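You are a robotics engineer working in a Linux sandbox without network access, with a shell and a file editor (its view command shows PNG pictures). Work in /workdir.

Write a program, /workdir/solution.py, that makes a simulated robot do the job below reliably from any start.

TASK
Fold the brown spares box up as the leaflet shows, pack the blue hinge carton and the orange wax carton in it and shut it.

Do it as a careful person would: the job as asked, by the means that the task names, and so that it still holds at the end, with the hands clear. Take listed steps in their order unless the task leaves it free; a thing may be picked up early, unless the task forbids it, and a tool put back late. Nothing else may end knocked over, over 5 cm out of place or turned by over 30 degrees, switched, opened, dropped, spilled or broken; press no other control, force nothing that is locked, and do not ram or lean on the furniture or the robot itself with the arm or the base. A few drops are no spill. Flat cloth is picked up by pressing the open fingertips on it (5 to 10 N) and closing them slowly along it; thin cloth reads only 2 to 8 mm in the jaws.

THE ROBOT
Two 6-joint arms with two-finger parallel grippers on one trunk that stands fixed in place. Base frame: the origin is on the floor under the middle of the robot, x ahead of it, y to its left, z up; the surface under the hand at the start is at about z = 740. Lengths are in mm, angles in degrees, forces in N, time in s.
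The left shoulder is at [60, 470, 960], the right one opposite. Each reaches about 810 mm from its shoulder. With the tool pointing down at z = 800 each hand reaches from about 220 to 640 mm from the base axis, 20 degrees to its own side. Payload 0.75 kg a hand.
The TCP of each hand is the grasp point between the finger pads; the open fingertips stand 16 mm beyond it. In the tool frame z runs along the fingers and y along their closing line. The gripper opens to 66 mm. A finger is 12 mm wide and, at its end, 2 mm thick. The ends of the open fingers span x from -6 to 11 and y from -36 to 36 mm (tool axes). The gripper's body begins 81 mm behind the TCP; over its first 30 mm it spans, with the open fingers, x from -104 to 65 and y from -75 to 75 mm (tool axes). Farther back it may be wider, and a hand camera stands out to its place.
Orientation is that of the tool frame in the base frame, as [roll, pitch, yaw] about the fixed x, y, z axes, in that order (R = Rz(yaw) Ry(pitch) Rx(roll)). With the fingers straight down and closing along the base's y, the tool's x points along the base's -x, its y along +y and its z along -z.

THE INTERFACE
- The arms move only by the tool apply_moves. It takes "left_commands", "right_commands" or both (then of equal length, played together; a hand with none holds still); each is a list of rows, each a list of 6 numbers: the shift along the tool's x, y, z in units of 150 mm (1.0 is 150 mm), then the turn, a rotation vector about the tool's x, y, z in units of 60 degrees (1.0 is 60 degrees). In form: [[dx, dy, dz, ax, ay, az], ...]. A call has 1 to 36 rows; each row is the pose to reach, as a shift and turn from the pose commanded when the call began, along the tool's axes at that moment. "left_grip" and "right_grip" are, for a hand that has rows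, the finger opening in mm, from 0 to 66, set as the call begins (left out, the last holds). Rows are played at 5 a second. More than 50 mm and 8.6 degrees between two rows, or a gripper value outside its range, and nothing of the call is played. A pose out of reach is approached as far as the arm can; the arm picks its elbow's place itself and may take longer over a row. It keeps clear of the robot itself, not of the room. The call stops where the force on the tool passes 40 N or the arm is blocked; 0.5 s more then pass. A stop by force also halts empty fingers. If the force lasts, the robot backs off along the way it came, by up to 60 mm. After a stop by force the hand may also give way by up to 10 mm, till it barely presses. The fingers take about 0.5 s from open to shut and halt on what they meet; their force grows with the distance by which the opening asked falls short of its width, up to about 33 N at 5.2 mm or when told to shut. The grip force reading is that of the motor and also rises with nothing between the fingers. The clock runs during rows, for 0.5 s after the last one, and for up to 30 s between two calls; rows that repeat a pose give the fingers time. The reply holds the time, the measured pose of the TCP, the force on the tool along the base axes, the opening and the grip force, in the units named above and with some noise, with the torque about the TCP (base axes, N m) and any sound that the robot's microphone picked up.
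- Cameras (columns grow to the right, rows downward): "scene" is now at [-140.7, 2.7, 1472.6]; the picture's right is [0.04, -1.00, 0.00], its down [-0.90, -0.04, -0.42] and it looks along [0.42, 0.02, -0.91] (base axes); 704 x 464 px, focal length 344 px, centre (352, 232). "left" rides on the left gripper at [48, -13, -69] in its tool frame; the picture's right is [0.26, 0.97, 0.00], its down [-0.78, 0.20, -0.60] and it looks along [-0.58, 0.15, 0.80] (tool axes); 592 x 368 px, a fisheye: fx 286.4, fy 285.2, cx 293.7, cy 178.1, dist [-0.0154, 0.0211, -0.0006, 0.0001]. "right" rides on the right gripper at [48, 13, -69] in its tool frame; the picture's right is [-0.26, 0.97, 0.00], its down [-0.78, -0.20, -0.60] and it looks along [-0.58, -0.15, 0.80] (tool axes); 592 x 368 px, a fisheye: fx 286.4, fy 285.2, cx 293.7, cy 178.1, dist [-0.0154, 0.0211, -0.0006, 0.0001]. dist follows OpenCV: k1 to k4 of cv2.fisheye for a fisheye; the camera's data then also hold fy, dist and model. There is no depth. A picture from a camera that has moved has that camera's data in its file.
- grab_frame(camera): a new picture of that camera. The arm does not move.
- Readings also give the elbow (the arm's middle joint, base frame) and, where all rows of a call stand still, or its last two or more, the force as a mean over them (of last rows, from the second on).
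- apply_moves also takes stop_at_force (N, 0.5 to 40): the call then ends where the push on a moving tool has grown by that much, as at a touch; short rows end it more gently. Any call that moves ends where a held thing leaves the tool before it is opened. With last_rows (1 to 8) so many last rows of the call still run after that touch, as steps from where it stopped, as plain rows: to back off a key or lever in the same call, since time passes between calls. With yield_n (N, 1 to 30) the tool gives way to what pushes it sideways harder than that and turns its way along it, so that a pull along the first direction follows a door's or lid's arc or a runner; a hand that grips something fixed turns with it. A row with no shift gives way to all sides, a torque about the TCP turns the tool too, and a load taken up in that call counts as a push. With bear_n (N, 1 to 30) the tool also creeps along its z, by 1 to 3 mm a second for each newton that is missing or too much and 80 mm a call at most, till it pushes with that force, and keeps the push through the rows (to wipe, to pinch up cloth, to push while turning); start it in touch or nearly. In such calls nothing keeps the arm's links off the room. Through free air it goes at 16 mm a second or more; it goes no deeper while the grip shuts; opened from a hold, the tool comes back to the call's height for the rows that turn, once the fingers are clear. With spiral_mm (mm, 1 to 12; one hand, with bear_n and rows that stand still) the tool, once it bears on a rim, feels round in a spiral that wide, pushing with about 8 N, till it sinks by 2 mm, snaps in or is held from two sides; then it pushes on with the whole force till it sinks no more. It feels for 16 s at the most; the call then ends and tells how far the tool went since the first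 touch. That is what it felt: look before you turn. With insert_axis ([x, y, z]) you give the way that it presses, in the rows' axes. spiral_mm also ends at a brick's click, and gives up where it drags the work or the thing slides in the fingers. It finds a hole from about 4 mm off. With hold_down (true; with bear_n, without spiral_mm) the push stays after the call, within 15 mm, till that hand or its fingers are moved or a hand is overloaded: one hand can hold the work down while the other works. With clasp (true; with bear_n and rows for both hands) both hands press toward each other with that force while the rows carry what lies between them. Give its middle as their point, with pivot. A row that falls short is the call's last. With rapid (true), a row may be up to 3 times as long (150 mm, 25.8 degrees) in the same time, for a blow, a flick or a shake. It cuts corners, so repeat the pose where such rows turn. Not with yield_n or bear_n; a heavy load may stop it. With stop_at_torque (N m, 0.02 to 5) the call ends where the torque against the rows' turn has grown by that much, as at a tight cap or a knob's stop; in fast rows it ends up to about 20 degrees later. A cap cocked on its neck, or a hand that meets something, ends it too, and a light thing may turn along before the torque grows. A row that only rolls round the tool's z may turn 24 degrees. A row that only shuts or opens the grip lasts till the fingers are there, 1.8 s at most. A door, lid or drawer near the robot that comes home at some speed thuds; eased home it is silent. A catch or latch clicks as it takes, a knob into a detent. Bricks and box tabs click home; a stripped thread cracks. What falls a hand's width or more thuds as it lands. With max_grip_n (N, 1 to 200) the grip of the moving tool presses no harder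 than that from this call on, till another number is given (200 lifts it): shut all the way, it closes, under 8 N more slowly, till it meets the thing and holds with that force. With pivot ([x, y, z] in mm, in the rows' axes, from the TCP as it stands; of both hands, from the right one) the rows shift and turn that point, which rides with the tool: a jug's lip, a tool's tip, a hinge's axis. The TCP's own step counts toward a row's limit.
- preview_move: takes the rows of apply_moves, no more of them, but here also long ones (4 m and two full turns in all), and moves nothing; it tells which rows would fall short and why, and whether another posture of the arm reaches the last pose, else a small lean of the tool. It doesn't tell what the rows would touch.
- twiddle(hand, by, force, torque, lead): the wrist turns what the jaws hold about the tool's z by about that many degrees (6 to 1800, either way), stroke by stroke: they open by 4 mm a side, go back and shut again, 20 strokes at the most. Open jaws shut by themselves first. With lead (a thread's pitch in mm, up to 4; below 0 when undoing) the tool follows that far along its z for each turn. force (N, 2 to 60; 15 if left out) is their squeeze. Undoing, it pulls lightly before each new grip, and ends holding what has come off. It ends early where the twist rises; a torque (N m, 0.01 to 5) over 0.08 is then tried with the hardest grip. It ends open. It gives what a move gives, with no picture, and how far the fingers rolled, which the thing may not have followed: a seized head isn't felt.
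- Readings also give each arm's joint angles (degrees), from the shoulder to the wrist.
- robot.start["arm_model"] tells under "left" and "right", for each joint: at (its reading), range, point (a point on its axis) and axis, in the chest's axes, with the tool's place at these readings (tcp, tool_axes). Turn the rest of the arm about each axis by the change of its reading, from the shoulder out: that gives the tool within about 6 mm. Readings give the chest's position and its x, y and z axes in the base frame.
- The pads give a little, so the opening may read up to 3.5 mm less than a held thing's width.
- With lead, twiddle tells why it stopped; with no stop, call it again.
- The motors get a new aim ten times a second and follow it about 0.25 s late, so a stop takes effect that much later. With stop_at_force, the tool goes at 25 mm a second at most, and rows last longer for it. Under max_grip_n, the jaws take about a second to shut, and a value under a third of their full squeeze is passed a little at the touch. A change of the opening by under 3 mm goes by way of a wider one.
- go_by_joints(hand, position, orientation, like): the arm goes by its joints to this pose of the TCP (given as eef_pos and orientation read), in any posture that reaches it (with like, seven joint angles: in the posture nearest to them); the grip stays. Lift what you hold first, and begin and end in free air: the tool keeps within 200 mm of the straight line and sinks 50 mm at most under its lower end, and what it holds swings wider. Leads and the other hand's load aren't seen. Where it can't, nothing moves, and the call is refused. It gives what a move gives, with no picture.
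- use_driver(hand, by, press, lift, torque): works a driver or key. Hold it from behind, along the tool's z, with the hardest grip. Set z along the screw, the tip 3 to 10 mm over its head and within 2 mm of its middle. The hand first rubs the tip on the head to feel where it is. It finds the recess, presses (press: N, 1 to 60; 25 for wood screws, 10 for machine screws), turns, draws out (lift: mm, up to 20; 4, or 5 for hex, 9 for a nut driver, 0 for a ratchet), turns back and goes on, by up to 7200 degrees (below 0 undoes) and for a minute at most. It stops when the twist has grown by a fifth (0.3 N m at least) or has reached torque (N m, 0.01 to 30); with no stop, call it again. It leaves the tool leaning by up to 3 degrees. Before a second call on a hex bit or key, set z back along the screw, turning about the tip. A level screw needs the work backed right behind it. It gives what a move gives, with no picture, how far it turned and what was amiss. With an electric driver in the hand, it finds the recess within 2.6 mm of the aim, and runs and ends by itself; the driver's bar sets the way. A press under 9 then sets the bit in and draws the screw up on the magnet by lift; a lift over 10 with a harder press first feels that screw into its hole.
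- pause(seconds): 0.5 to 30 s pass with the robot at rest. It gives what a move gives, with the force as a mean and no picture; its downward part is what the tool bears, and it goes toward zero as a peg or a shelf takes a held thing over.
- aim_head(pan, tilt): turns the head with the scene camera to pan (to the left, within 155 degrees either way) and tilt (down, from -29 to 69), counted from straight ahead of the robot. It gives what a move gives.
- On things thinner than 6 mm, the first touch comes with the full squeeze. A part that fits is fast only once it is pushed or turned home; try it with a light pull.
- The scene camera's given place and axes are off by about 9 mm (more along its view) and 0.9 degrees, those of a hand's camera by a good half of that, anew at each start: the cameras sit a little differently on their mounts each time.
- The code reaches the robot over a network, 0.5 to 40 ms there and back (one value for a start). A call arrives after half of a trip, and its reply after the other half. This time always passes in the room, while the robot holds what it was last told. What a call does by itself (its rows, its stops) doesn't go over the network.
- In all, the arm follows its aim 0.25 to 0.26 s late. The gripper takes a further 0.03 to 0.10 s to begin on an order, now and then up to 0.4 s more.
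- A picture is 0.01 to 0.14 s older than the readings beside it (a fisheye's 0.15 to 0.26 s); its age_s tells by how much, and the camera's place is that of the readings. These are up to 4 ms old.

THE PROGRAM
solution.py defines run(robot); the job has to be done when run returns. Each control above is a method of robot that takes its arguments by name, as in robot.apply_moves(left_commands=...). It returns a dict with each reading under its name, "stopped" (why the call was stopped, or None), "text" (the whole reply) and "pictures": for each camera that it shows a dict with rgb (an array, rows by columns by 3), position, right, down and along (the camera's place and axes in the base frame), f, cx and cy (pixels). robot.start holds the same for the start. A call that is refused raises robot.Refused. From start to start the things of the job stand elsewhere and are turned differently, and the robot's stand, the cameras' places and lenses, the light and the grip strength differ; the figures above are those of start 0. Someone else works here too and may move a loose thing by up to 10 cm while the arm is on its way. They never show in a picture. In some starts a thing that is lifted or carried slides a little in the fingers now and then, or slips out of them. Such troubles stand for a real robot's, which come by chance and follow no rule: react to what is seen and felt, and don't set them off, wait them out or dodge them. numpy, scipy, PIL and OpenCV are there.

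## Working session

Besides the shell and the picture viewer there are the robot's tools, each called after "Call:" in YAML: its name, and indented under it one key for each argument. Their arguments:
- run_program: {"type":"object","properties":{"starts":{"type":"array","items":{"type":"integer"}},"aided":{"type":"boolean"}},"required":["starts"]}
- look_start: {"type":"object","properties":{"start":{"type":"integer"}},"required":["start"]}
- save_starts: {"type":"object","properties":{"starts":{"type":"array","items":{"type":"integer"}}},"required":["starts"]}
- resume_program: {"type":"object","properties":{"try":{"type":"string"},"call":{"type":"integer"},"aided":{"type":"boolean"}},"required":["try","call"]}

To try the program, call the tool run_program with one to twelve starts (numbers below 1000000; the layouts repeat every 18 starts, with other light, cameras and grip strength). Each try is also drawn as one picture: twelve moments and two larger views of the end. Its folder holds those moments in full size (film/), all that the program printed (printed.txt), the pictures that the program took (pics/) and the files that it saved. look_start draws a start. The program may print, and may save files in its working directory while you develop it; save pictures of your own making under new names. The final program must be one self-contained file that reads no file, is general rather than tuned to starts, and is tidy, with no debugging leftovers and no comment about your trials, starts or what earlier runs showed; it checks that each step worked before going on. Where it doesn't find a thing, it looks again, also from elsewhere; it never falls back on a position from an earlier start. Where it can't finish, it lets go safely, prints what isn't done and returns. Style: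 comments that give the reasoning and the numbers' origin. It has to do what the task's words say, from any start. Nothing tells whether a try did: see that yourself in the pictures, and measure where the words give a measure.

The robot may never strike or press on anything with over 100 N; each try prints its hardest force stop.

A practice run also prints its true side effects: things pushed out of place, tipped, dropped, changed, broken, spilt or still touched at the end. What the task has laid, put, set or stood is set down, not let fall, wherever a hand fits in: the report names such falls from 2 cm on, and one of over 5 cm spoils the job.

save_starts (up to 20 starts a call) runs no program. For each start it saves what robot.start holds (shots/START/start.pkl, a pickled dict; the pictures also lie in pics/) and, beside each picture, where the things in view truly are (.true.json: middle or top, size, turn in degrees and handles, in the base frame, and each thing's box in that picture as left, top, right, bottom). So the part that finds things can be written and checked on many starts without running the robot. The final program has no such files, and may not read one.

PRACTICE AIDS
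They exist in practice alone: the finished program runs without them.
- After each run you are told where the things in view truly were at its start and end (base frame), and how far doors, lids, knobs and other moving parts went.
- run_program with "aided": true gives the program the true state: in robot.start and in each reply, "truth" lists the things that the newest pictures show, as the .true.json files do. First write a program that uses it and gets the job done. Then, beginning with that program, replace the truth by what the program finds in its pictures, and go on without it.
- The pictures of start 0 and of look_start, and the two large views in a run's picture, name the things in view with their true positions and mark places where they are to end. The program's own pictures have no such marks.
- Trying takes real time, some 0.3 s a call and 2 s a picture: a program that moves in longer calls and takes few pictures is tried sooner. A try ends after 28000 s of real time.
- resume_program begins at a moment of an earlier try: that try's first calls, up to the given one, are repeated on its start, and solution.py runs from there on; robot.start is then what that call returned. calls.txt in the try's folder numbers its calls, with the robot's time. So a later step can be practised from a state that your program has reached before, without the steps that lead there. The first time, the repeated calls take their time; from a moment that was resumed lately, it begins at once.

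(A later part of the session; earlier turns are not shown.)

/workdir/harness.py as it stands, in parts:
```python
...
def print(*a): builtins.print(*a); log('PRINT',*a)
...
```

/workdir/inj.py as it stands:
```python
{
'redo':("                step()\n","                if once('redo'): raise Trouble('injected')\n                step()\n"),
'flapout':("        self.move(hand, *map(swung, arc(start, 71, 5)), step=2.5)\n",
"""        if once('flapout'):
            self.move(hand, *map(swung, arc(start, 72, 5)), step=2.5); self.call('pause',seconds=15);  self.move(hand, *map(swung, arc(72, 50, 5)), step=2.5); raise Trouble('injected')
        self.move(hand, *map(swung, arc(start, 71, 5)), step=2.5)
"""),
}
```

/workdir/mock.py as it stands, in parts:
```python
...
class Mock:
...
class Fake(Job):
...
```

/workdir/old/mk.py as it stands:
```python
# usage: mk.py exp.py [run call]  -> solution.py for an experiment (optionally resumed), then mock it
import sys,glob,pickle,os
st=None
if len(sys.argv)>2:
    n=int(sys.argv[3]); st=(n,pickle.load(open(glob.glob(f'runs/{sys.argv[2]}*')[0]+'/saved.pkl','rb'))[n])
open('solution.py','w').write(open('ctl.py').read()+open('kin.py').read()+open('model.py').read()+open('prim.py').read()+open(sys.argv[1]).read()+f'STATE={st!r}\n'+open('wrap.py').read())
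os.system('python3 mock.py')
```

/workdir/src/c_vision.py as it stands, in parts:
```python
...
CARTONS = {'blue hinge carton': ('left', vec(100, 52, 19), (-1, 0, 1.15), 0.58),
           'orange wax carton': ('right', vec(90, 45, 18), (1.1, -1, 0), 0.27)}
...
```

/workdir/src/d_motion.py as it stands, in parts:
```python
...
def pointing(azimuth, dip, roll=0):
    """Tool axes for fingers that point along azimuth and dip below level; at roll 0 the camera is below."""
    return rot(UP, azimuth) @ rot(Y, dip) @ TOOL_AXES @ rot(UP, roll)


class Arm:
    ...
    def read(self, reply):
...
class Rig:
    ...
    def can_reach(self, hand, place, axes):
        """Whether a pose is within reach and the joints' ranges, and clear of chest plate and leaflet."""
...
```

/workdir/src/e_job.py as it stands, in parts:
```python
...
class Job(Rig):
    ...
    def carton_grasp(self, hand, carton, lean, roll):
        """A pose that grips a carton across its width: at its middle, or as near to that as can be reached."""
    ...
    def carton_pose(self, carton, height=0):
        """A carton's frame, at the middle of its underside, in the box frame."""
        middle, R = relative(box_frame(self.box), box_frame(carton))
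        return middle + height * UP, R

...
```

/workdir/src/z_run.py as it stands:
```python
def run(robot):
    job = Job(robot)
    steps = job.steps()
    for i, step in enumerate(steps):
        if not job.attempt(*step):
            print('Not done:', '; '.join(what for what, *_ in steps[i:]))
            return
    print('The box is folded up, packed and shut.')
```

View /workdir/runs/089_start47/film.png

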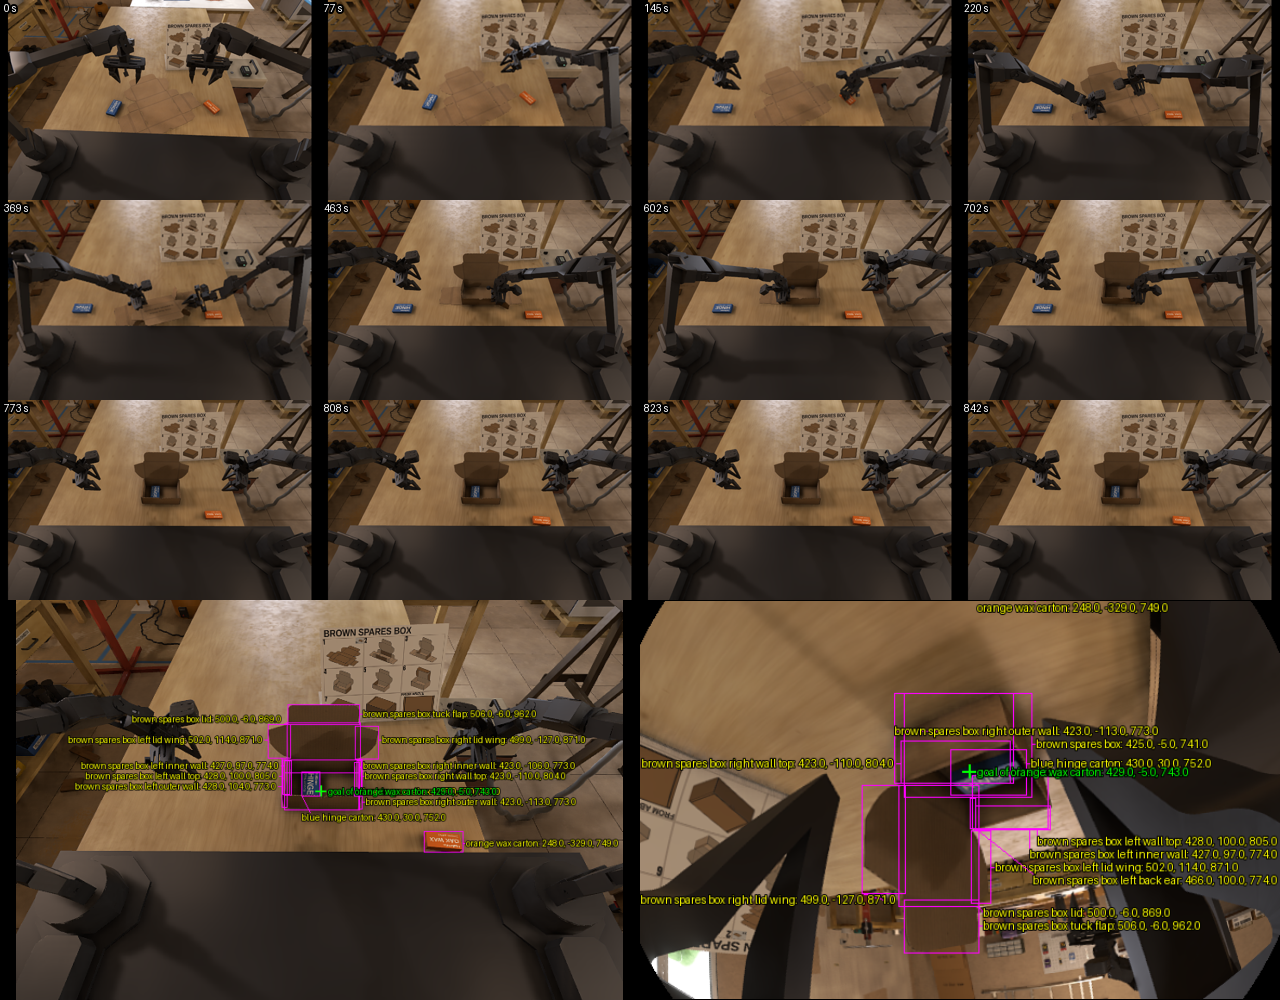

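```bash
cd /workdir && sed -n 385,446p runs/089_start47/calls.txt; ls runs/089_start47/pics | grep png | tail -32; cat harness.py | head -80; cat mk.py
```

```text
385 695.2 s apply_moves
386 696.5 s apply_moves
387 697.6 s apply_moves
388 701.1 s apply_moves
389 702.2 s pause
390 702.2 s grab_frame
391 702.6 s grab_frame
392 708.3 s apply_moves
393 710.0 s apply_moves
394 713.5 s pause
395 714.8 s apply_moves
396 718.6 s apply_moves
397 719.3 s apply_moves
398 721.4 s apply_moves
399 727.6 s apply_moves
400 728.6 s pause
401 728.6 s grab_frame
402 734.0 s apply_moves
403 735.0 s pause
404 735.0 s grab_frame
405 736.2 s apply_moves
406 738.0 s apply_moves
407 739.5 s apply_moves
408 740.5 s pause
409 740.6 s grab_frame
410 741.6 s apply_moves
411 742.6 s pause
412 742.7 s grab_frame
413 750.1 s apply_moves
414 753.2 s apply_moves
415 754.3 s pause
416 754.3 s grab_frame
417 755.9 s pause
418 755.9 s grab_frame
419 759.1 s apply_moves
420 760.0 s apply_moves
421 761.8 s apply_moves
422 763.3 s apply_moves
423 766.2 s apply_moves
424 767.2 s pause
425 767.2 s grab_frame
426 767.4 s grab_frame
427 772.3 s apply_moves
428 773.3 s pause
429 773.4 s grab_frame
430 779.3 s apply_moves
431 780.3 s pause
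432 780.4 s grab_frame
433 781.6 s apply_moves
434 783.5 s apply_moves
435 784.6 s pause
436 785.3 s go_by_joints
437 786.0 s apply_moves
438 786.8 s apply_moves
439 787.5 s apply_moves
440 788.2 s go_by_joints
441 789.0 s apply_moves
442 790.3 s apply_moves
443 795.7 s apply_moves
444 796.7 s pause
445 796.7 s grab_frame
446 797.2 s grab_frame
404_scene.png
405_left.png
411_scene.png
412_left.png
426_scene.png
427_left.png
437_scene.png
440_left.png
445_left.png
448_scene.png
452_scene.png
454_left.png
461_left.png
462_scene.png
465_scene.png
468_right.png
481_scene.png
482_left.png
483_right.png
485_scene.png
496_scene.png
497_left.png
498_right.png
500_scene.png
511_scene.png
512_left.png
513_right.png
515_scene.png
526_scene.png
527_left.png
528_right.png
530_scene.png
# ---- development harness (not part of the final program)
import pickle, sys, builtins, traceback, time
np.set_printoptions(precision=1, suppress=True, linewidth=200)
_f=open('log.txt','w')
def log(*a): builtins.print(*a,file=_f,flush=True)
def print(*a): builtins.print(*a); log('PRINT',*a)
TN={'front wall':'front','back wall':'back','tuck flap':'flap','lid':'lid'}
for _s in SIDE: TN.update({f'{_s} front ear':f'{_s} front ear',f'{_s} back ear':f'{_s} back ear',f'{_s} outer wall':f'{_s} outer',f'{_s} wall top':f'{_s} top',f'{_s} inner wall':f'{_s} inner',f'{_s} lid wing':f'{_s} wing'})
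def ab(k): return k if ' ' not in k else ''.join(w[0] for w in k.split())
def truebox(T):
    b={}; A=[];B=[]; N=[]
    for t in T or []:
        if t['name']=='brown spares box': b.update(x=t['centre'][0],y=t['centre'][1],yaw=t['yaw']+90,tilt=t['tilt']); A.append((0,0)); B.append(t['centre'][:2]); N.append(t['n']); nb=t['n']
        elif 'now' in t and t['name'].startswith('brown'):
            n=TN[t['name'][17:]]; b[n]=t['now']; a={'front':(-66.5,0),'back':(66.5,0),'left outer':(0,108.3),'right outer':(0,-108.3)}.get(n)
            if a: A.append(a); B.append(t['pivot'][:2]); N.append(t['n'])
    if 'x' in b:
        k=np.array(N)==max(N); A=np.array(A)[k];B=np.array(B)[k]; a=(A-A.mean(0))@[1,1j]; c=(B-B.mean(0))@[1,1j]; y=np.degrees(np.angle((c*a.conj()).sum()))
        if len(A)>1: b['yaw']=float(np.clip(y,b['yaw']-.5,b['yaw']+.5)) if nb==max(N) else y
        b['x'],b['y']=B.mean(0)-rot(UP,b['yaw'])[:2,:2]@A.mean(0)
    return b
class Spy:
    def __init__(s,r): s.r=r; s.n=0; s.start=r.start; s.Refused=r.Refused; s.last=r.start; s.T={}
    def __getattr__(s,k):
        def f(**a):
            o=getattr(s.r,k)(**a); s.n+=1
            if 'left_ft_force' in o: s.last=o
            s.T.update({t['name']:{**t,'n':s.n} for t in o.get('truth',[])})
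            if o.get('stopped'): log('STOP',s.n,o['stopped'][:90])
            for key in o:
                if key=='heard' or 'reach' in key: log('NOTE',s.n,key,o[key])
            return o
        return f
def I(v): return '['+' '.join(str(int(round(x))) for x in v)+']'
class Dev(Job):
    shown={}; looks=[]; taken=[]
    def play(s,paths,*a,**k):
        if a: return Job.play(s,paths,*a,**k)
        try: Job.play(s,paths,**k)
        finally:
            f=sys._getframe(1)
            tr=f.f_code.co_name=='travel'
            while f.f_code.co_name in ('move','lift','travel'): f=f.f_back
            b=truebox(s.robot.T.values()); ch={k:v for k,v in b.items() if abs(v-s.shown.get(k,0))>=(1.5 if k!='yaw' else .7)}; s.shown.update(ch)
            log(f"#{s.robot.n}{'~' if tr else ' '}{f.f_code.co_name}:{f.f_lineno-f.f_code.co_firstlineno}",*[f"{h[0].upper()}{I(s.where(h,True)[0])} e{s.where(h,True)[0]-s.where(h)[0]} F{I(rot(UP,-s.box['yaw'])@s.robot.last[h+'_ft_force'])} w{s.arms[h].opening:.1f}/{s.robot.last[h+'_finger_force']:.0f}" for h in paths],'|',*[f'{ab(k)}={v:.0f}' for k,v in ch.items()])
    def byj(s,*a): log('BYJ',s.robot.n,a[0],sys._getframe(1).f_code.co_name); return Job.by_joints(s,*a)
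    def view(s,c):
        v=Job.view(s,c); s.taken.append(dict(n=s.robot.n,cam=c,picture={**v.picture,'rgb':cv2.imencode('.png',v.picture['rgb'])[1]},pose=v.pose,middles=v.middles,radii=v.radii,q=s.arms[c].q if c in SIDE else None,truth=list(s.robot.T.values()),box=dict(s.box))); return v
    def look(s,*h,**k):
        i=len(s.taken); before=dict(s.box)
        try: return Job.look(s,*h,**k)
        finally:
            b=truebox(s.robot.T.values()); s.looks.append(dict(n=s.robot.n,views=(i,len(s.taken)),before=before,unsure=k.get('unsure') or {},after=dict(s.box),truth=b))
            log(f'LOOK{len(s.looks)-1} #{s.robot.n}',place_of(s.box),'err',place_of(s.box)-place_of(b) if 'x' in b else '',*[f"{ab(n)}={s.box.get(n,0):.0f}/{b.get(n,999):.0f}" for n in NAMES[1:] if n in (k.get('unsure') or {}) or abs(s.box.get(n,0)-b.get(n,s.box.get(n,0)))>5])
    def locate(s,name,views,*a):
        o=Job.locate(s,name,views,*a); t=s.robot.T.get(name); log('CARTON',name[:4],len(s.taken)-1,o and place_of(o),t and (t['centre'],t['yaw'],t['tilt']),['%.2f'%find_carton(v,name,s.box,*a)[1] for v in views]); return o
    def load_offset(s,*a): o=Job.load_offset(s,*a); log('SEAT',o); return o
    def calibrate(s,*a):
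        Job.calibrate(s,*a); b=truebox(s.robot.T.values()); log('CAL',place_of(s.box),place_of(b) if 'x' in b else '',s.scene_error)
        for h in SIDE: log('   ',s.arms[h].errors)
def run(robot):
    r=Spy(robot)
    if STATE:
        Dev.by_joints=lambda *a:0; P=dict(position=[0,0,0],right=[1,0,0],down=[0,1,0],along=[0,0,1]); r.start={'t':0,**r.start,'pictures':dict(left=P,right=P)}; r.last=r.start
        for h in SIDE:
            for k,v in (('_eef_pos',[300,0,900]),('_orientation',[180,0,180]),('_grip_width',0),('_joint angles',[0]*7)): r.start.setdefault(h+k,v)
    job=Dev(r); Dev.by_joints=Dev.byj; steps=job.steps(); saved={}; first=0
    if STATE:
        first,r.n,A,J=pickle.loads(STATE); vars(job).update(J)
        for h in A: vars(job.arms[h]).update(A[h])
    try:
        for i,(what,step,folds) in enumerate(steps):
            if i<first: continue
            saved[i]=pickle.dumps((i,r.n,{h:vars(a) for h,a in job.arms.items()},{k:v for k,v in vars(job).items() if k not in ('robot','arms')}))
            log(f'STEP {i} {what} after call {r.n} t={r.last["t"]:.0f}')
            if i>=LAST: break
            if not job.attempt(what,step,folds): print('gave up',what); break
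        else: print('DONE')
    except Exception: builtins.print(traceback.format_exc()[-400:])
    import resource; log('PEAK MB',resource.getrusage(0).ru_maxrss//1024,'cpu',time.process_time())
# usage: mk.py [final | LAST [run step]]
import sys,glob,pickle,re
src=''.join(open(f).read() for f in sorted(glob.glob('/workdir/src/[a-y]_*.py')))
if sys.argv[1:2]==['final']: src+=open('/workdir/src/z_run.py').read()
else:
    st=None
    if len(sys.argv)>3:
        st=pickle.load(open(glob.glob(f'/workdir/runs/{sys.argv[2]}*')[0]+'/saved.pkl','rb'))[int(sys.argv[3])]; print('resume at call',pickle.loads(st)[1])
    src+=f'STATE={st!r}\nLAST={sys.argv[1] if len(sys.argv)>1 else 99}\n'+open('/workdir/harness.py').read()
    import os
    if os.environ.get('TRIES'): src=src.replace('for again in range(5)','for again in range(%s)'%os.environ['TRIES'])
    if os.environ.get('FIRST'): src=src.replace('vars(job).update(J)','vars(job).update(J); first='+os.environ['FIRST'])
    if os.environ.get('INJ'):
        for key in os.environ['INJ'].split(','):
            a,b=eval(open('/workdir/inj.py').read())[key]; assert src.count(a)==1,(src.count(a),a); src=src.replace(a,b)
        src+='''
_N={}
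def once(k,n=1):
    _N[k]=_N.get(k,0)+1
    if _N[k]<=n: log('INJECT',k)
    return _N[k]<=n
'''
open('/workdir/solution.py','w').write(src); compile(src,'s','exec')
```

```bash
cd /workdir && python3 -c "
from PIL import Image
d='runs/089_start47/pics/'
a=[Image.open(d+n).convert('RGB') for n in ('465_scene.png','468_right.png','481_scene.png','483_right.png')]
W=Image.new('RGB',(704+592,928))
W.paste(a[0],(0,0));W.paste(a[1],(704,0));W.paste(a[2],(0,464));W.paste(a[3],(704,464));W.save('v/x47.png')"; cat runs/089_start47/pics/468_right.json; cat mock.py
```

```text
{"position": [290.9, -269.6, 925.6], "right": [0.9865, -0.1524, -0.0599], "down": [-0.1142, -0.9027, 0.4149], "along": [-0.1174, -0.4025, -0.9079], "f": 286.4, "cx": 293.7, "cy": 178.1, "fy": 285.2, "dist": [-0.0154, 0.0211, -0.0006, 0.0001], "model": "fisheye", "age_s": 0.24}"""Kinematic stand-in: checks reach, joint limits and clearances of the whole plan for a layout."""
exec(open('/workdir/dv.py').read())
from scipy.spatial import cKDTree
import functools
_m=open('/workdir/model.py').read(); exec(_m[_m.index('def _boxpts'):_m.index('def pdist')].replace('def hand(','@functools.lru_cache(None)\ndef handpts('))
def pdist(P,sh,i):
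    Q=(P-sh.shifts[i])@sh.turns[i]; return np.hypot(np.maximum(-depth_in(NAMES[i],Q),0),Q[:,2]-1.5)-1.5
def here():
    f=sys._getframe(1); o=[]
    while f:
        if f.f_code.co_filename.endswith('e_job.py') or f.f_code.co_name=='travel': o.append(f'{f.f_code.co_name}:{f.f_lineno-f.f_code.co_firstlineno}')
        f=f.f_back
    return o
class Mock:
    class Refused(Exception): pass
    def __init__(s,n):
        s.start=pickle.load(open(f'/workdir/shots/{n}/start.pkl','rb')); s.T={}
        for c in ('scene','left','right'): s.T.update({t['name']:t for t in json.load(open(f'/workdir/shots/{n}/pics/000_{c}.true.json'))['things']})
        s.st=dict(s.start); s.n=s.pics=0; s.q={h:jq(s.st,h) for h in SIDE}; s.c={h:tool_pose(h,s.q[h]) for h in SIDE}; s.held={}
        s.cart={k:dict(x=s.T[k]['centre'][0],y=s.T[k]['centre'][1],yaw=s.T[k]['yaw']) for k in CARTONS}
    def check(s,h,W):
        if not hasattr(s,'job'): return
        job=s.job; sh=Shape(job.box); w=s.st[h+'_grip_width']; p,R=s.c[h]; q=s.q[h]; free=W is not None and s.free
        def note(k,d): W[k]=min(W.get(k,99),round(float(d)))
        if q[1]>70 or q[2]>178 or q[2]<12 or q[4]>126 or q[4]<-105 or abs(q[3])>175 or abs(q[5])>175: W['limit']=q.round()
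        pts={n:P@R.T+p for n,P in handpts(round(w),h).items()}
        for n,P in pts.items():
            d=np.hypot(np.maximum(P[:,0]-176,0),np.maximum(abs(P[:,2]-812)-23,0)).min()
            if d<8: note(n+'-chest',d)
            if n[0]!='f' and P[:,2].min()<748: note(n+'-table',P[:,2].min()-740)
            if P[:,0].max()>610 : note(n+'-far',610-P[:,0].max()); W['at']=P[P[:,0].argmax()].round()
            for k,c in s.cart.items():
                if k in s.held: continue
                Q=(P-box_frame(c)[0])@box_frame(c)[1]-(0,0,9); d=np.linalg.norm(np.maximum(abs(Q)-CARTONS[k][1]/2,0),axis=1).min()
                if d<(4 if any(w in s.at for w in ('pick','park','pack','set_down')) else 20): note(n+'-'+k[:4],d)
            if free:
                for i in range(len(NAMES)):
                    d=pdist(P,sh,i).min()
                    if d<8: note(n+'-'+NAMES[i],d)
        for k in s.held:
            c=compose(s.c[CARTONS[k][0]],s.held[k]); z=CARTONS[k][1]/2; P=_boxpts((-z[0],z[0]),(-z[1],z[1]),(0,2*z[2]))@c[1].T+c[0]
            for i in range(1,len(NAMES)):
                d=pdist(P,sh,i).min()
                if d<6: note(k[:4]+'-'+NAMES[i],d)
        o=OTHER[h]; B=np.vstack(list(handpts(round(s.st[o+'_grip_width']),o).values()))[::3]@s.c[o][1].T+s.c[o][0]
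        d=cKDTree(B).query(np.vstack(list(pts.values()))[::3],distance_upper_bound=30)[0].min()
        if d<25: note('HANDS',d)
    def finish(s,h,W):
        if W: print(' ',s.n,h[0],s.at,*[f'{k} {v}' for k,v in W.items()])
        p,R=s.c[h]; s.st[h+'_eef_pos']=list(p); s.st[h+'_orientation']=list(Rotation.from_matrix(R).as_euler('xyz',degrees=True)); s.st[h+'_joint angles']=list(np.insert(s.q[h],2,0))
    def apply_moves(s,**k):
        s.n+=1; s.st=dict(s.st); json.dumps(k); s.at=' '.join(here()[:3]); s.free=any(w in s.at for w in ('travel','pack','carry'))
        for h in SIDE:
            rows=k.get(h+'_commands'); W={}
            if rows is None: continue
            if h+'_grip' in k:
                g=k[h+'_grip']; m=k.get('max_grip_n'); name=[n for n in CARTONS if CARTONS[n][0]==h][0]
                if name in s.held: c=compose(s.c[h],s.held.pop(name)); s.cart[name]=dict(x=c[0][0],y=c[0][1],yaw=np.degrees(np.arctan2(c[1][1,0],c[1][0,0])))
                if (g,m)==(30,20): g=CARTONS[name][1][1]; s.held[name]=relative(s.c[h],box_frame(s.cart[name]))
                s.st[h+'_grip_width']=60 if m==12 else 55.7 if (g,m)==(44,200) else max(g,1.9)
            p0,R0=s.c[h]
            for r in rows:
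                c=p0+R0@np.array(r[:3])*150,R0@turn(60*np.array(r[3:])); assert steps_needed(s.c[h],c,50,8.6)==1
                q=joints_for(h,c,s.q[h])
                if np.abs(q-s.q[h]).max()>25: W['jump']=q.round()
                s.c[h]=c; s.q[h]=q; s.check(h,W)
            s.finish(h,W)
        s.st['t']+=0.5+0.2*len(k.get('left_commands') or k['right_commands']); return s.st
    def go_by_joints(s,hand,position,orientation,like):
        s.n+=1; s.at='BYJ '+' '.join(here()[:3]); s.free=True; W={}
        for q in np.linspace(s.q[hand],joints_for(hand,(np.array(position),Rotation.from_euler('xyz',orientation,degrees=True).as_matrix()),np.delete(like,2)),15):
            s.q[hand]=q; s.c[hand]=tool_pose(hand,q); s.check(hand,W)
        s.finish(hand,W); s.st['t']+=2; return s.st
    def aim_head(s,pan,tilt): s.n+=1; return s.st
    def pause(s,seconds): s.n+=1; s.st['t']+=seconds; return s.st
class Fake(Job):
    def view(s,c): s.robot.pics+=1
    def look(s,*h,unsure=None,closely=False): s.box={**s.box,**(unsure or {})}; closely and s.close_views(*h); s.views('scene',*h); s.clicks+=1; return 0
    def find_blank(s): t=s.robot.T['brown spares box']; s.box=dict(x=t['centre'][0],y=t['centre'][1],yaw=t['yaw']+90); s.views('scene')
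    def calibrate(s,shots,scene):
        if len(shots)<2*len(CALIBRATION_VIEWS): print('  shots',[h[0] for h,_,_ in shots])
        if os.environ.get('Q'): print(*[f'{h} {q.round()}' for h,_,q in shots],sep='\n')
    def locate(s,name,*a):
        m=s.robot
        if name not in m.held: return m.cart[name]
        c=compose(m.c[CARTONS[name][0]],m.held[name]); return dict(x=c[0][0],y=c[0][1],yaw=np.degrees(np.arctan2(c[1][1,0],c[1][0,0])))
    def call(s,*a,**k): s.clicks+=1; return Job.call(s,*a,**k)
if os.environ.get("SHOVE"):
    _ff=Job.fold_front
    def ff(s): _ff(s); s.box=placed(s.box,(372,30,21))
    Job.fold_front=ff
if __name__=='__main__':
    last=int(sys.argv[1])
    for n in map(int,sys.argv[2:]):
        m=Mock(n); job=m.job=Fake(m); job.box=dict(x=300,y=0,yaw=0)
        for what,step,_ in job.steps()[:last]:
            try: step()
            except Trouble as e: print('  TROUBLE',what,e)
        print('layout',n,m.n,'calls',m.pics,'pics',round(m.st['t']),'s')
```

View /workdir/v/x47.png

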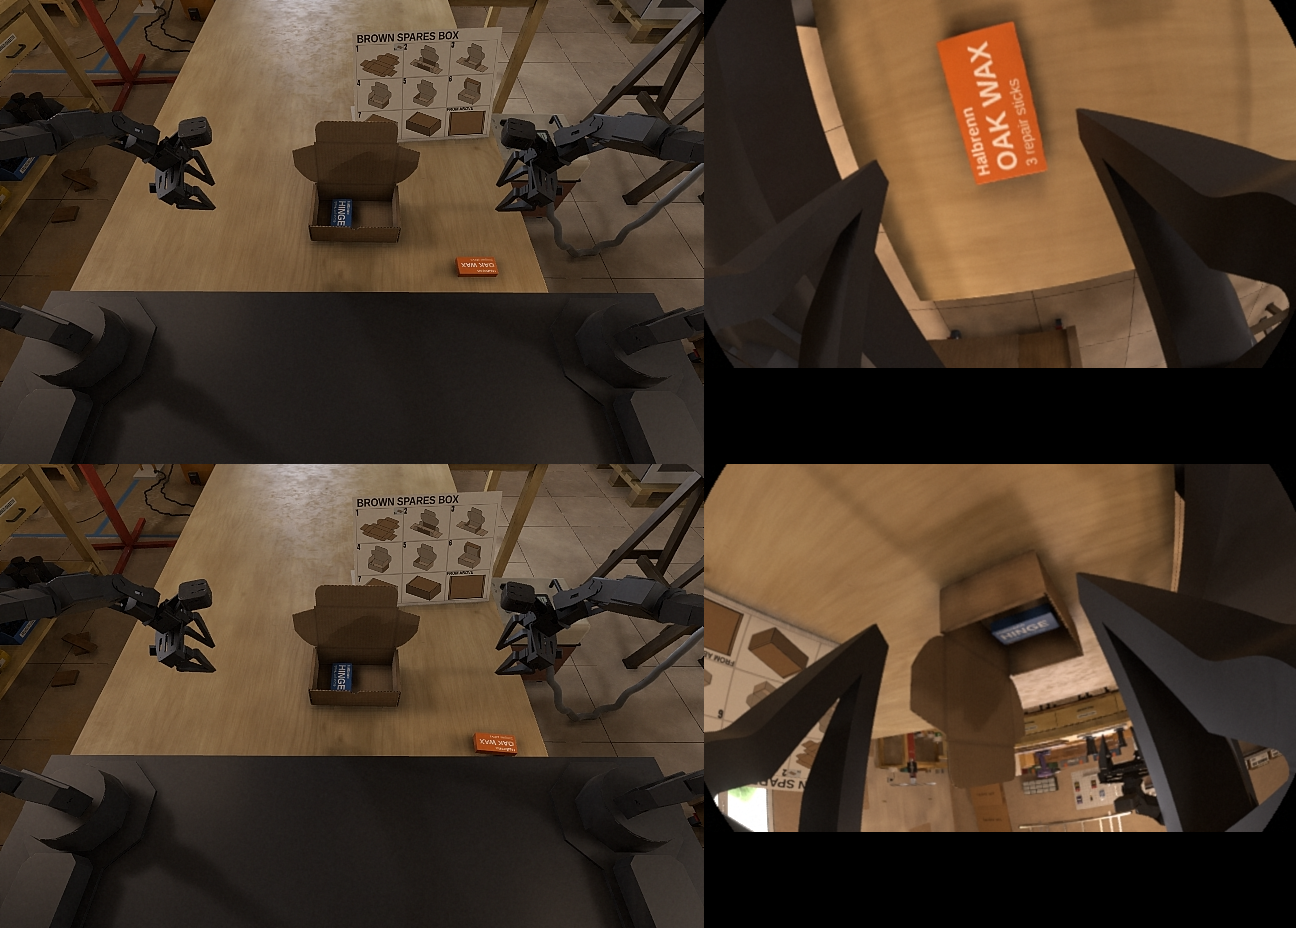

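```bash
cd /workdir && sed -n 292,545p src/e_job.py
```

```text
        return self.upright(hand, vec(90 * WALL[wall], 105 * SIDE[hand], 0), Y, 15 if wall == 'back' else -8)

    def take_ear(self, hand, wall, *destinations):
        """Crank an ear up, grip it from edge to edge (56 mm) and slide the blank by it."""
        arm, s, k, ear = self.arms[hand], SIDE[hand], WALL[wall], f'{hand} {wall} ear'
        if self.box.get(ear, 0) < 7:
            self.crank(hand, ear, 88 * k, 105, 63, self.ear_axes(hand, wall))
        # The tips stay just above the neighbouring flat panel, and the raised ear is between them.
        arm.tip, place = TIP, vec(96.7 * k, 136 * s, 5.3)
        axes = self.upright(hand, place, X)
        self.hover(hand, place + 70 * UP, axes, OPEN, {ear: self.box[ear]})
        self.require(ear, 4)
        self.move(hand, to(place + 10 * UP, axes), to(place))
        self.move(hand, grip=44)
        if not 51 < arm.opening < 60:
            raise Trouble(f'the {ear} is not in the jaws')
        self.drag(hand, place + 2 * UP, axes, *destinations)
        return place, axes

    def fetch_blank(self):
        """Where the right hand cannot reach its back ear, the left hand first brings the blank over."""
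        self.arms['right'].tip = TIP
        if not self.can_reach('right', vec(97, -120, 5), pointing(0, 90)):
            self.take_ear('left', 'back', vec(*PLACE_FOR_BACK[:2], self.box['yaw']), PLACE_FOR_BACK - (0, 0, 8))
            self.move('left', grip=OPEN)
            self.lift('left', 60)
            self.stand_by('left')
            self.look()

    def start_wall(self, wall):
        """Bend a long wall by its ear, as far as the hand can tilt; about 20 degrees of that stay."""
        hand, k = 'right', WALL[wall]
        if self.box.get(wall, 0) > 13:
            return
        self.let_go('left')
        # The blank is drawn in before it is turned, so that its lid does not sweep far back.
        route = [vec(*PLACE_FOR_BACK[:2], self.box['yaw']), PLACE_FOR_BACK] if wall == 'back' else [PLACE_FOR_FRONT]
        place, axes = self.take_ear(hand, wall, *route)
        crease, peak = vec(66.5 * k, place[1], CARD / 2), 56 if wall == 'back' else 50

        def at(angle):
            # The ear is held a little raised, so that the inner tip clears the side wall beside it.
            R = rot(Y, -k * angle)
            return to(crease + R @ (place - crease + (0, 2, 7)), R @ rot(X, -6) @ axes)

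        self.press('left', 12, 65, 16)
        self.move(hand, at(0), *map(at, arc(0, peak)), *[at(peak)] * 8, *map(at, arc(peak, 22)))
        self.move(hand, grip=OPEN)
        place, axes = self.where(hand)
        self.move(hand, to(place - 10 * axes[:, 2]), to(place - 80 * axes[:, 2]))
        self.look(hand, unsure={wall: 21, f'{hand} {wall} ear': 12})
        self.require(wall, 13)

    def fold_front(self):
        """Hook a finger under the front wall and push it over. A crease keeps only about 60 % of
        the angle at which it is held for some seconds, so an upright wall takes 155 degrees."""
        hand, arm, v = 'right', self.arms['right'], -42

        def at(angle, force=1):
            if angle <= 90:             # the wall's edge slides up the slanted finger
                height = np.interp(angle, [22, 55, 90], [6, 38, 49])
                return to(vec(-68 - 62.5 * cos(angle), v, height), push=vec(4, 0, 2 * cos(angle)) * force)
            radius = np.interp(angle, [90, 130], [48, 55])
            return to(on_panel({'front': angle}, 'front', -66.5 - radius, v, -CARD / 2),
                      push=vec(sin(angle), 0, cos(angle)) * 5 * force)

        self.press('left', 12, 65, 13)
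        start = self.box['front']
        if start < 35:
            # Left bent, the cranked ear would prop the wall on the side panel past 90 degrees.
            # Pressing it flat takes the wall down with it, which springs back to 10 degrees.
            arm.tip, place, start = TIP, vec(-92, -150, CARD), 10
            self.travel(hand, place + 60 * UP, pointing(90, 75), 0)
            self.move(hand, to(place + 10 * UP), *[to(place, push=-7 * UP)] * 9)
            self.lift(hand, 60)
        arm.tip, place = vec(2, 33.3, 16), at(start)[0] - X * np.interp(start, [22, 60], [2, 15])
        self.travel(hand, place + 64 * UP, pointing(90, 58), OPEN)
        self.move(hand, to(place))
        self.move(hand, *map(at, arc(start, 90, 10)))
        self.look(hand, unsure={'front': 80})       # the sliding edge drags the blank along by some 15 mm
        self.require('front', 55)
        for begin, end, step in ((80, 135, 10), (135, 155, 2)):
            self.move(hand, *map(at, arc(begin, end, step)))
        self.call('pause', seconds=15)
        self.move(hand, *[at(angle, 0) for angle in arc(155, 90, 20)], to(vec(-100, v, 40)), to(vec(-100, v - 30, 90)))
        self.move(hand, to(vec(60, -250, 130)))
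        self.look(hand, unsure={'front': 90, 'left front ear': -33, 'right front ear': -33})
        self.require('front', 75)

    def fold_back(self):
        """Clamp the lid's right wing and swing back wall and lid over, past the front wall."""
        hand, arm, helper = 'right', self.arms['right'], self.arms['left']

        def at(angle, v=120, force=0):
            # The wing's own fold and a slant of the hand keep the gripper's body off the table.
            wing, slant = np.interp(angle, [22, 150], [20, -16]), np.interp(angle, [22, 90, 150], [22, -10, -20])
            return to(on_panel({'back': angle, 'right wing': wing}, 'right wing', 208, -v),
                      rot(Y, 90 - angle) @ rot(UP, -wing) @ rot(X, slant) @ pointing(90, 0, 180),
                      force * vec(-2 * sin(angle), 0, -np.interp(angle, [22, 90], [0, 3])))

        def on_wall(angle):
            return on_panel({'back': angle}, 'back', 131, 50, -CARD / 2)

        if distance(place_of(self.box), PLACE_FOR_FRONT) > 15:      # the wing would be out of reach
            self.clamp_front(hand, 62, PLACE_FOR_FRONT)
        self.press('left', 15, 200, 16)
        self.let_go(hand)
        arm.tip, start = TIP, max(self.box['back'], 32)
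        if start < 45:
            axes = rot(Y, 85) @ rot(UP, -24) @ rot(X, 22) @ pointing(90, 0, 180)
            self.travel(hand, vec(185, -200, 90), axes, OPEN)
            self.move(hand, to(vec(185, -185, 56)), to(vec(196, -120, 56)))
        else:
            self.travel(hand, *at(start, 200)[:2], OPEN)
        self.move(hand, at(start))
        self.move(hand, grip=0, squeeze=15)
        if arm.opening < 0.8:
            raise Trouble('the wing is not in the jaws')
        for begin, end in ((start, 90), (90, 130), (130, 149)):
            self.move(hand, *[at(angle, force=1) for angle in arc(begin, end, 10)])
        self.move(hand, to(push=(1, 0, -5)))
        # From here on the lid's crease would give instead, so the left hand presses the wall itself.
        self.let_go('left')
        helper.tip = TIP
        self.travel('left', on_wall(141) + 45 * UP, pointing(-90, 58))
        self.move('left', to(on_wall(141)))
        self.play({'left': self.path('left', [to(on_wall(146), push=-12 * UP), to(on_wall(160), push=-18 * UP)], 1.2),
                   hand: self.path(hand, [to(*at(152)[:2], -3 * UP)], 1)})
        self.call('pause', seconds=15)
        self.move('left', to(on_wall(146)), to(on_wall(138)), to(on_wall(141) + 60 * UP))
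        self.press('left', 15, 200, 12)
        self.move(hand, *[at(angle, force=(angle - 94) / 65) for angle in arc(152, 94)])
        self.move(hand, to(), to(), to(), at(94, 200), grip=OPEN)
        self.let_go('left')
        self.stand_by(hand)
        self.look(hand, unsure={'back': 87, 'lid': 0, 'right wing': 0, 'left back ear': -33, 'right back ear': -33})
        self.require('back', 80)

    # ------------------------------------------------------------------------- ears and side walls

    def fold_ears(self, hand):
        """Sweep both ears of one side round their upright creases with shut fingers."""
        arm, s = self.arms[hand], SIDE[hand]
        ears = {wall: f'{hand} {wall} ear' for wall in ('back', 'front')}
        # Azimuth, dip and roll at the start and the end of the sweep; they keep the hand clear of
        # the lid, of the table and of the other hand.
        postures = {'back': vec((105, 40, 30), (62, 40, 90)), 'front': vec((70, 68, 10), (95, 38, 25))}

        def at(wall, angle, gap=3, force=0):
            folds, (first, last) = {wall: 91, ears[wall]: angle}, postures[wall] * (-s, 1, -s)
            u = WALL[wall] * (66.5 + np.interp(angle, [-10, 60], [19, 28]))
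            return to(on_panel(folds, ears[wall], u, 153 * s, -CARD / 2 - gap),
                      pointing(*first + (last - first) * max(angle, 0) / 146),
                      panel_poses(folds)[ears[wall]][1][:, 2] * force)

        self.clamp_front(OTHER[hand], 62, PLACE_FOR_SIDES)
        self.look(hand, unsure={ear: self.box.get(ear, 0) for ear in ears.values()}, closely=True)
        for wall, ear in ears.items():
            # Folding a wall over bends its ears outward, by up to 45 degrees.
            arm.tip, start = TIP, min(self.box[ear], -42)
            place, axes, _ = at(wall, start, 20)
            self.travel(hand, place + (0, 25 * s * (wall == 'back'), 55), axes, 0)
            self.move(hand, to(place))
            for begin, end in ((start, 80), (80, 146)):
                self.move(hand, *[at(wall, angle, force=1.3) for angle in arc(begin, end, 10)])
            self.call('pause', seconds=2)
            self.move(hand, *[at(wall, angle) for angle in arc(146, 65, 25)], to(at(wall, 65)[0] + (0, 20 * s, 50)))
        self.look(hand, unsure=dict.fromkeys(ears.values(), 80), closely=True)
        for ear in ears.values():
            self.require(ear, 62)

    @staticmethod
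    def side_posture(hand, dip):
        """Axes for the side walls: the jaws close across the wall, tilted out by 90 - dip."""
        return rot(X, SIDE[hand] * (dip - 90)) @ pointing(0, 83, 180)

    def on_side(self, hand, outer, rolled, force, radius, gap=2):
        """Waypoint behind the inner wall, radius mm from its crease, with the outer wall at one angle and
        the double crease above it rolled by another; the lower crease of the two takes most of that."""
        top, name = np.interp(rolled, [10, 20, 45, 115], [0, 4, 22, 90]), f'{hand} inner'
        folds = {f'{hand} outer': outer, f'{hand} top': top, name: rolled - top}
        return to(on_panel(folds, name, -6, SIDE[hand] * (178.1 + radius), -gap), self.side_posture(hand, 76),
                  panel_poses(folds)[name][1][:, 2] * force)

    def hook_side(self, hand):
        """Hook the outer finger under the edge of a side wall and stand it up; half of that angle stays."""
        s, at, axes = SIDE[hand], partial(self.on_side, hand), self.side_posture(hand, 76)
        self.travel(hand, vec(-6, 254 * s, 40), axes, OPEN)
        self.move(hand, to(vec(-6, 250 * s, 15)), to(vec(-6, 247 * s, 2.5)), to(vec(-6, 233 * s, 2.5), push=-s * Y))
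        # The edge stays 10 mm up the finger. Made to slide under load, it could stick and buckle the wall.
        self.move(hand, *[to(at(angle, 19, 0, 61.6)[0] + 10 * axes[:, 2], push=(0, -3 * s, 1.5))
                          for angle in arc(0, 24)], step=12)
        self.move(hand, *[at(angle, 20, 1.5, 52) for angle in arc(24, 88)])
        self.move(hand, *[at(angle, 15, 0, 52) for angle in arc(88, 36, 15)])
        self.look(hand, unsure={f'{hand} outer': 43, f'{hand} inner': 13})
        self.require(f'{hand} outer', 25)

    def raise_side(self, hand):
        """Stand a side wall up and break the lower of its two top creases."""
        arm, s, at = self.arms[hand], SIDE[hand], partial(self.on_side, hand)
        outer, top, inner = (f'{hand} {part}' for part in ('outer', 'top', 'inner'))
        self.clamp_front(OTHER[hand], 62, PLACE_FOR_SIDES)
        slope = sum(self.box.get(name, 0) for name in (outer, top, inner))
        if slope < 7:
            self.crank(hand, inner, -8, 178.1, 61.6, pointing(0, 82, 180))
        arm.tip = vec(2, -33 * s, 16)
        if slope < 50:
            self.hook_side(hand)
        else:
            self.travel(hand, vec(-6, 210 * s, 115), self.side_posture(hand, 76), OPEN)
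        start, rolled = self.box[outer], self.box.get(top, 0) + self.box[inner]
        self.move(hand, at(start, rolled, 0, 14, 18))
        self.move(hand, *[at(angle, rolled + 6, 2, 14) for angle in arc(start, 89)])
        # Pushed close to the double crease, its lower half gives first, which the tabs need to reach their slots.
        self.move(hand, *[to(at(90, angle, 0, 13 + angle / 22)[0], push=(0, -3.5 * s, -2 * sin(angle)))
                          for angle in arc(rolled + 8, 110)])
        self.move(hand, at(90, 70, 0, 18), at(70, 60, 0, 18), at(48, 55, 0, 20, 6), to(vec(-6, 160 * s, 115)))
        self.box[top], self.clicks = 35, 0
        self.look(hand, unsure={outer: 48, inner: 14})
        self.require(outer, 40)

    def roll_side(self, hand):
        """Stand a side wall up again and wipe its inner wall down over the ears; the jaws end astride both."""
        arm, s, opening, at = self.arms[hand], SIDE[hand], 28, partial(self.on_side, hand)
        if self.box[f'{hand} top'] + self.box[f'{hand} inner'] < 85:
            # The inner wall still points up, so the back of the inner finger gets behind it.
            arm.tip = vec(2, s * (opening / 2 + 1), 16)
            self.travel(hand, vec(-6, 160 * s, 115), self.side_posture(hand, 76), opening)
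            self.move(hand, at(48, 55, 0, 18, 6))
            self.move(hand, *[at(angle, rolled, angle / 30, 17) for angle, rolled in ((65, 70), (80, 85), (90, 105))],
                      step=10)
        else:
            # Rolled before, it lies on the ears, where a finger would jam it; open and tilted, the jaws clear it.
            arm.tip = vec(2, -s * OPEN / 2, 16)
            self.travel(hand, vec(-6, 175 * s, 100), self.side_posture(hand, 64), OPEN)
            self.move(hand, to(vec(-6, 175 * s, 46)))
            for width in (OPEN, 53, 40, opening):
                arm.tip = vec(2, -s * width / 2, 16)
                self.move(hand, to(vec(-6, 110 * s, 48), push=-3 * s * Y), grip=width, step=8)
        arm.tip = vec(2, -s * opening / 2, 16)
        self.move(hand, *[to(vec(-6, 109.5 * s, height), self.side_posture(hand, dip), (0, -3 * s, -3))
                          for height, dip in ((46, 78), (37, 86), (30, 90), (14, 90))], step=6)

    def lock_side(self, hand):
        """Roll the inner wall over the ears, squeeze the double wall and slide down it till the tabs click."""
        arm, s = self.arms[hand], SIDE[hand]
        outer, top, inner = (f'{hand} {part}' for part in ('outer', 'top', 'inner'))
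        self.clamp_front(OTHER[hand], 62, PLACE_FOR_SIDES)
        self.roll_side(hand)
        self.call('pause', seconds=6)               # the lower crease sets, and will draw the tabs down
        arm.tip = TIP
        for _ in range(6):
            # Rising while the jaws shut eases the tabs over the floor. A light grip frees the ears
            # between the walls, so that the inner wall can follow the fingers down.
```

```bash
cd /workdir && cp solution.py old/solution_089.py && cp -r src old/src_089 && grep -n "CARTONS" -A3 src/b_box.py src/c_vision.py | head -30; sed -n '/^def find_carton/,$p' src/c_vision.py; cat inj.py; cat src/z_run.py; sed -n 1,25p src/a_geom.py
```

```text
src/c_vision.py:284:CARTONS = {'blue hinge carton': ('left', vec(100, 52, 19), (-1, 0, 1.15), 0.58),
src/c_vision.py-285-           'orange wax carton': ('right', vec(90, 45, 18), (1.1, -1, 0), 0.27)}
src/c_vision.py-286-CELL = 2.0                          # mm per cell of the top view
src/c_vision.py-287-
--
src/c_vision.py:294:    _, size, weights, threshold = CARTONS[name]
src/c_vision.py-295-    corner, top, eye = vec(170, -660), base + size[2], view.pose[0]
src/c_vision.py-296-    cells = np.stack(np.meshgrid(np.arange(280), np.arange(660)), -1)
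src/c_vision.py-297-    points = np.dstack([corner + cells * CELL, np.full(cells.shape[:2], top)])
def find_carton(view, name, box, base=TABLE):
    """The carton's x, y and yaw if it lies flat at height base, and how well its outline fits (0 to 1).

    The picture is redrawn as a top view of the plane of the carton's top. There the carton
    covers its top face and its foot as seen through that plane."""
    _, size, weights, threshold = CARTONS[name]
    corner, top, eye = vec(170, -660), base + size[2], view.pose[0]
    cells = np.stack(np.meshgrid(np.arange(280), np.arange(660)), -1)
    points = np.dstack([corner + cells * CELL, np.full(cells.shape[:2], top)])
    colour = np.log(view.rgb + np.float32(5)) @ np.float32(weights)
    colour = cv2.remap(colour, view.pixels(points).astype(np.float32), None, cv2.INTER_LINEAR)
    sparse = points[::2, ::2].reshape(-1, 3)
    visible = (view.open_to(sparse) & ~Shape(box).hides(eye, sparse)).reshape(330, 140).repeat(2, 0).repeat(2, 1)
    if not visible.any():
        return None, 0
    distance = np.linalg.norm(points - box_frame(box)[0], axis=-1)
    near_box = visible & (distance <= np.median(distance[visible]))       # mostly table and board
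    colour = (colour - np.median(colour[near_box])) / threshold
    # Closing joins the mask up over the carton's white print.
    mask = cv2.morphologyEx((visible & (colour > 1)).astype(np.uint8), cv2.MORPH_CLOSE, np.ones((5, 5)))
    face = np.array([(1, 1), (1, -1), (-1, -1), (-1, 1)]) * size[:2] / 2

    def filled(outline):
        hull = cv2.convexHull(np.rint(outline * 16).astype(np.int32))
        return (cv2.fillConvexPoly(np.zeros_like(mask), hull, 1, shift=4) > 0) & visible

    def mismatch(place, blob):
        upper = place[:2] + face @ rot(UP, place[2])[:2, :2].T
        lower = upper + (eye[:2] - upper) * size[2] / (eye[2] - base)
        model = filled((np.vstack([upper, lower]) - corner) / CELL)
        return 1 - np.count_nonzero(model & blob) / np.count_nonzero(model | blob)

    best = None, 0
    for contour in cv2.findContours(mask, cv2.RETR_EXTERNAL, cv2.CHAIN_APPROX_SIMPLE)[0]:
        blob = filled(contour[:, 0])
        area = np.count_nonzero(blob) * CELL ** 2 / (size[0] * size[1])
        if 0.55 < area < 2.5 and np.percentile(colour[blob], 85) > 1.35:
            start = min((vec(*points[blob].mean(0)[:2], yaw) for yaw in range(0, 180, 10)),
                        key=lambda place: mismatch(place, blob))
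            fit = minimize(mismatch, start, args=(blob,), method='Nelder-Mead',
                           options={'initial_simplex': start + 8 * np.eye(4, 3), 'xatol': 0.3, 'fatol': 0.01})
            if 1 - fit.fun > best[1]:
                best = dict(zip(('x', 'y', 'yaw'), fit.x)), 1 - fit.fun
    return best


{
'redo':("                step()\n","                if once('redo'): raise Trouble('injected')\n                step()\n"),
'flapout':("        self.move(hand, *map(swung, arc(start, 71, 5)), step=2.5)\n",
"""        if once('flapout'):
            self.move(hand, *map(swung, arc(start, 72, 5)), step=2.5); self.call('pause',seconds=15);  self.move(hand, *map(swung, arc(72, 50, 5)), step=2.5); raise Trouble('injected')
        self.move(hand, *map(swung, arc(start, 71, 5)), step=2.5)
"""),
}def run(robot):
    job = Job(robot)
    steps = job.steps()
    for i, step in enumerate(steps):
        if not job.attempt(*step):
            print('Not done:', '; '.join(what for what, *_ in steps[i:]))
            return
    print('The box is folded up, packed and shut.')
"""Fold the brown spares box as its leaflet shows, pack the two cartons in it and shut it.

The box is a roll-end mailer. The leaflet's order is: front and back wall up, ears in, side
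walls up and rolled over the ears till their tabs click, goods in, lid down with its wings and
its tuck flap inside.

Three things shape the program:
- The fingertips lie millimetres and degrees from where they are read, and the board is only
  3 mm thick. So the flat blank first serves as a target to calibrate arms and cameras.
- Creases spring back by almost half. So each is folded well past upright, and then stays
  where it belongs while the hands do the next one.
- Things may slip or be moved. So after each step a model of the box is fitted to new pictures,
  and a step that has not worked is done again from what is seen.

Lengths are in mm, angles in degrees, forces in N.
"""
from contextlib import suppress
from functools import partial
from itertools import product

import cv2
import numpy as np
from scipy.ndimage import map_coordinates
from scipy.optimize import least_squares, minimize
from scipy.spatial.transform import Rotation
```

```bash
cd /workdir && cat > t7.py <<'EOF'
import sys; sys.argv=['x']; src=open('mock.py').read(); exec(src[:src.index("if __name__")])
m=Mock(11); job=Fake(m); job.box=dict(x=425,y=0,yaw=0)
for name,(h,size,*_) in CARTONS.items():
  for y in ((340,400,470,540) if h=='left' else (-190,-260,-330,-400,-470)):
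    for yaw in (0,30,60,90,120,150):
        row=[]
        for x in range(205,300,10):
            k=dict(x=x,y=y,yaw=yaw)
            try: job.carton_grasp(h,k,0,0); row.append('  G'); continue
            except Trouble: pass
            place=job.carton_pose(k,size[2])[0]
            d=[d for d in (100,110,120,130) if job.can_reach(h,place,pointing(yaw%180-90,d))]
            row.append('%3d'%d[0] if d else '  -')
        print(h,y,'%3d'%yaw,*row)
EOF
python3 t7.py
```

```text
left 340   0   G   G   G   G   G   G   G   G   G   G
left 340  30   G   G   G   G   G   G   G   G   G   G
left 340  60 100 100   G   G   G   G   G   G   G   G
left 340  90 100 100 100 100 100 100   G   G   G   G
left 340 120 100 100   G   G   G   G   G   G   G   G
left 340 150   G   G   G   G   G   G   G   G   G   G
left 400   0   G   G   G   G   G   G   G   G   G   G
left 400  30   G   G   G   G   G   G   G   G   G   G
left 400  60 100 100   G   G   G   G   G   G   G   G
left 400  90 100 100 100 100 100 100   G   G   G   G
left 400 120 100 100   G   G   G   G   G   G   G   G
left 400 150   G   G   G   G   G   G   G   G   G   G
left 470   0   G   G   G   G   G   G   G   G   G   G
left 470  30   G   G   G   G   G   G   G   G   G   G
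left 470  60 100 100   G   G   G   G   G   G   G   G
left 470  90 100 100 100 100 100 100   G   G   G   G
left 470 120 100 100   G   G   G   G   G   G   G   G
left 470 150   G   G   G   G   G   G   G   G   G   G
left 540   0   G   G   G   G   G   G   G   G   G   G
left 540  30   G   G   G   G   G   G   G   G   G   G
left 540  60 100 100   G   G   G   G   G   G   G   G
left 540  90 100 100 100 100 100 100   G   G   G   G
left 540 120 100 100   G   G   G   G   G   G   G   G
left 540 150   G   G   G   G   G   G   G   G   G   G
right -190   0   G   G   G   G   G   G   G   G   G   G
right -190  30   G   G   G   G   G   G   G   G   G   G
right -190  60 100 100   G   G   G   G   G   G   G   G
right -190  90 100 100 100 100 100 100   G   G   G   G
right -190 120 100 100   G   G   G   G   G   G   G   G
right -190 150   G   G   G   G   G   G   G   G   G   G
right -260   0   G   G   G   G   G   G   G   G   G   G
right -260  30   G   G   G   G   G   G   G   G   G   G
right -260  60 100 100   G   G   G   G   G   G   G   G
right -260  90 100 100 100 100 100 100   G   G   G   G
right -260 120 100 100   G   G   G   G   G   G   G   G
right -260 150   G   G   G   G   G   G   G   G   G   G
right -330   0   G   G   G   G   G   G   G   G   G   G
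right -330  30   G   G   G   G   G   G   G   G   G   G
right -330  60 100 100   G   G   G   G   G   G   G   G
right -330  90 100 100 100 100 100 100   G   G   G   G
right -330 120 100 100   G   G   G   G   G   G   G   G
right -330 150   G   G   G   G   G   G   G   G   G   G
right -400   0   G   G   G   G   G   G   G   G   G   G
right -400  30   G   G   G   G   G   G   G   G   G   G
right -400  60 100 100   G   G   G   G   G   G   G   G
right -400  90 100 100 100 100 100 100   G   G   G   G
right -400 120 100 100   G   G   G   G   G   G   G   G
right -400 150   G   G   G   G   G   G   G   G   G   G
right -470   0   G   G   G   G   G   G   G   G   G   G
right -470  30   G   G   G   G   G   G   G   G   G   G
right -470  60 100 100   G   G   G   G   G   G   G   G
right -470  90 100 100 100 100 100 100   G   G   G   G
right -470 120 100 100   G   G   G   G   G   G   G   G
right -470 150   G   G   G   G   G   G   G   G   G   G
```

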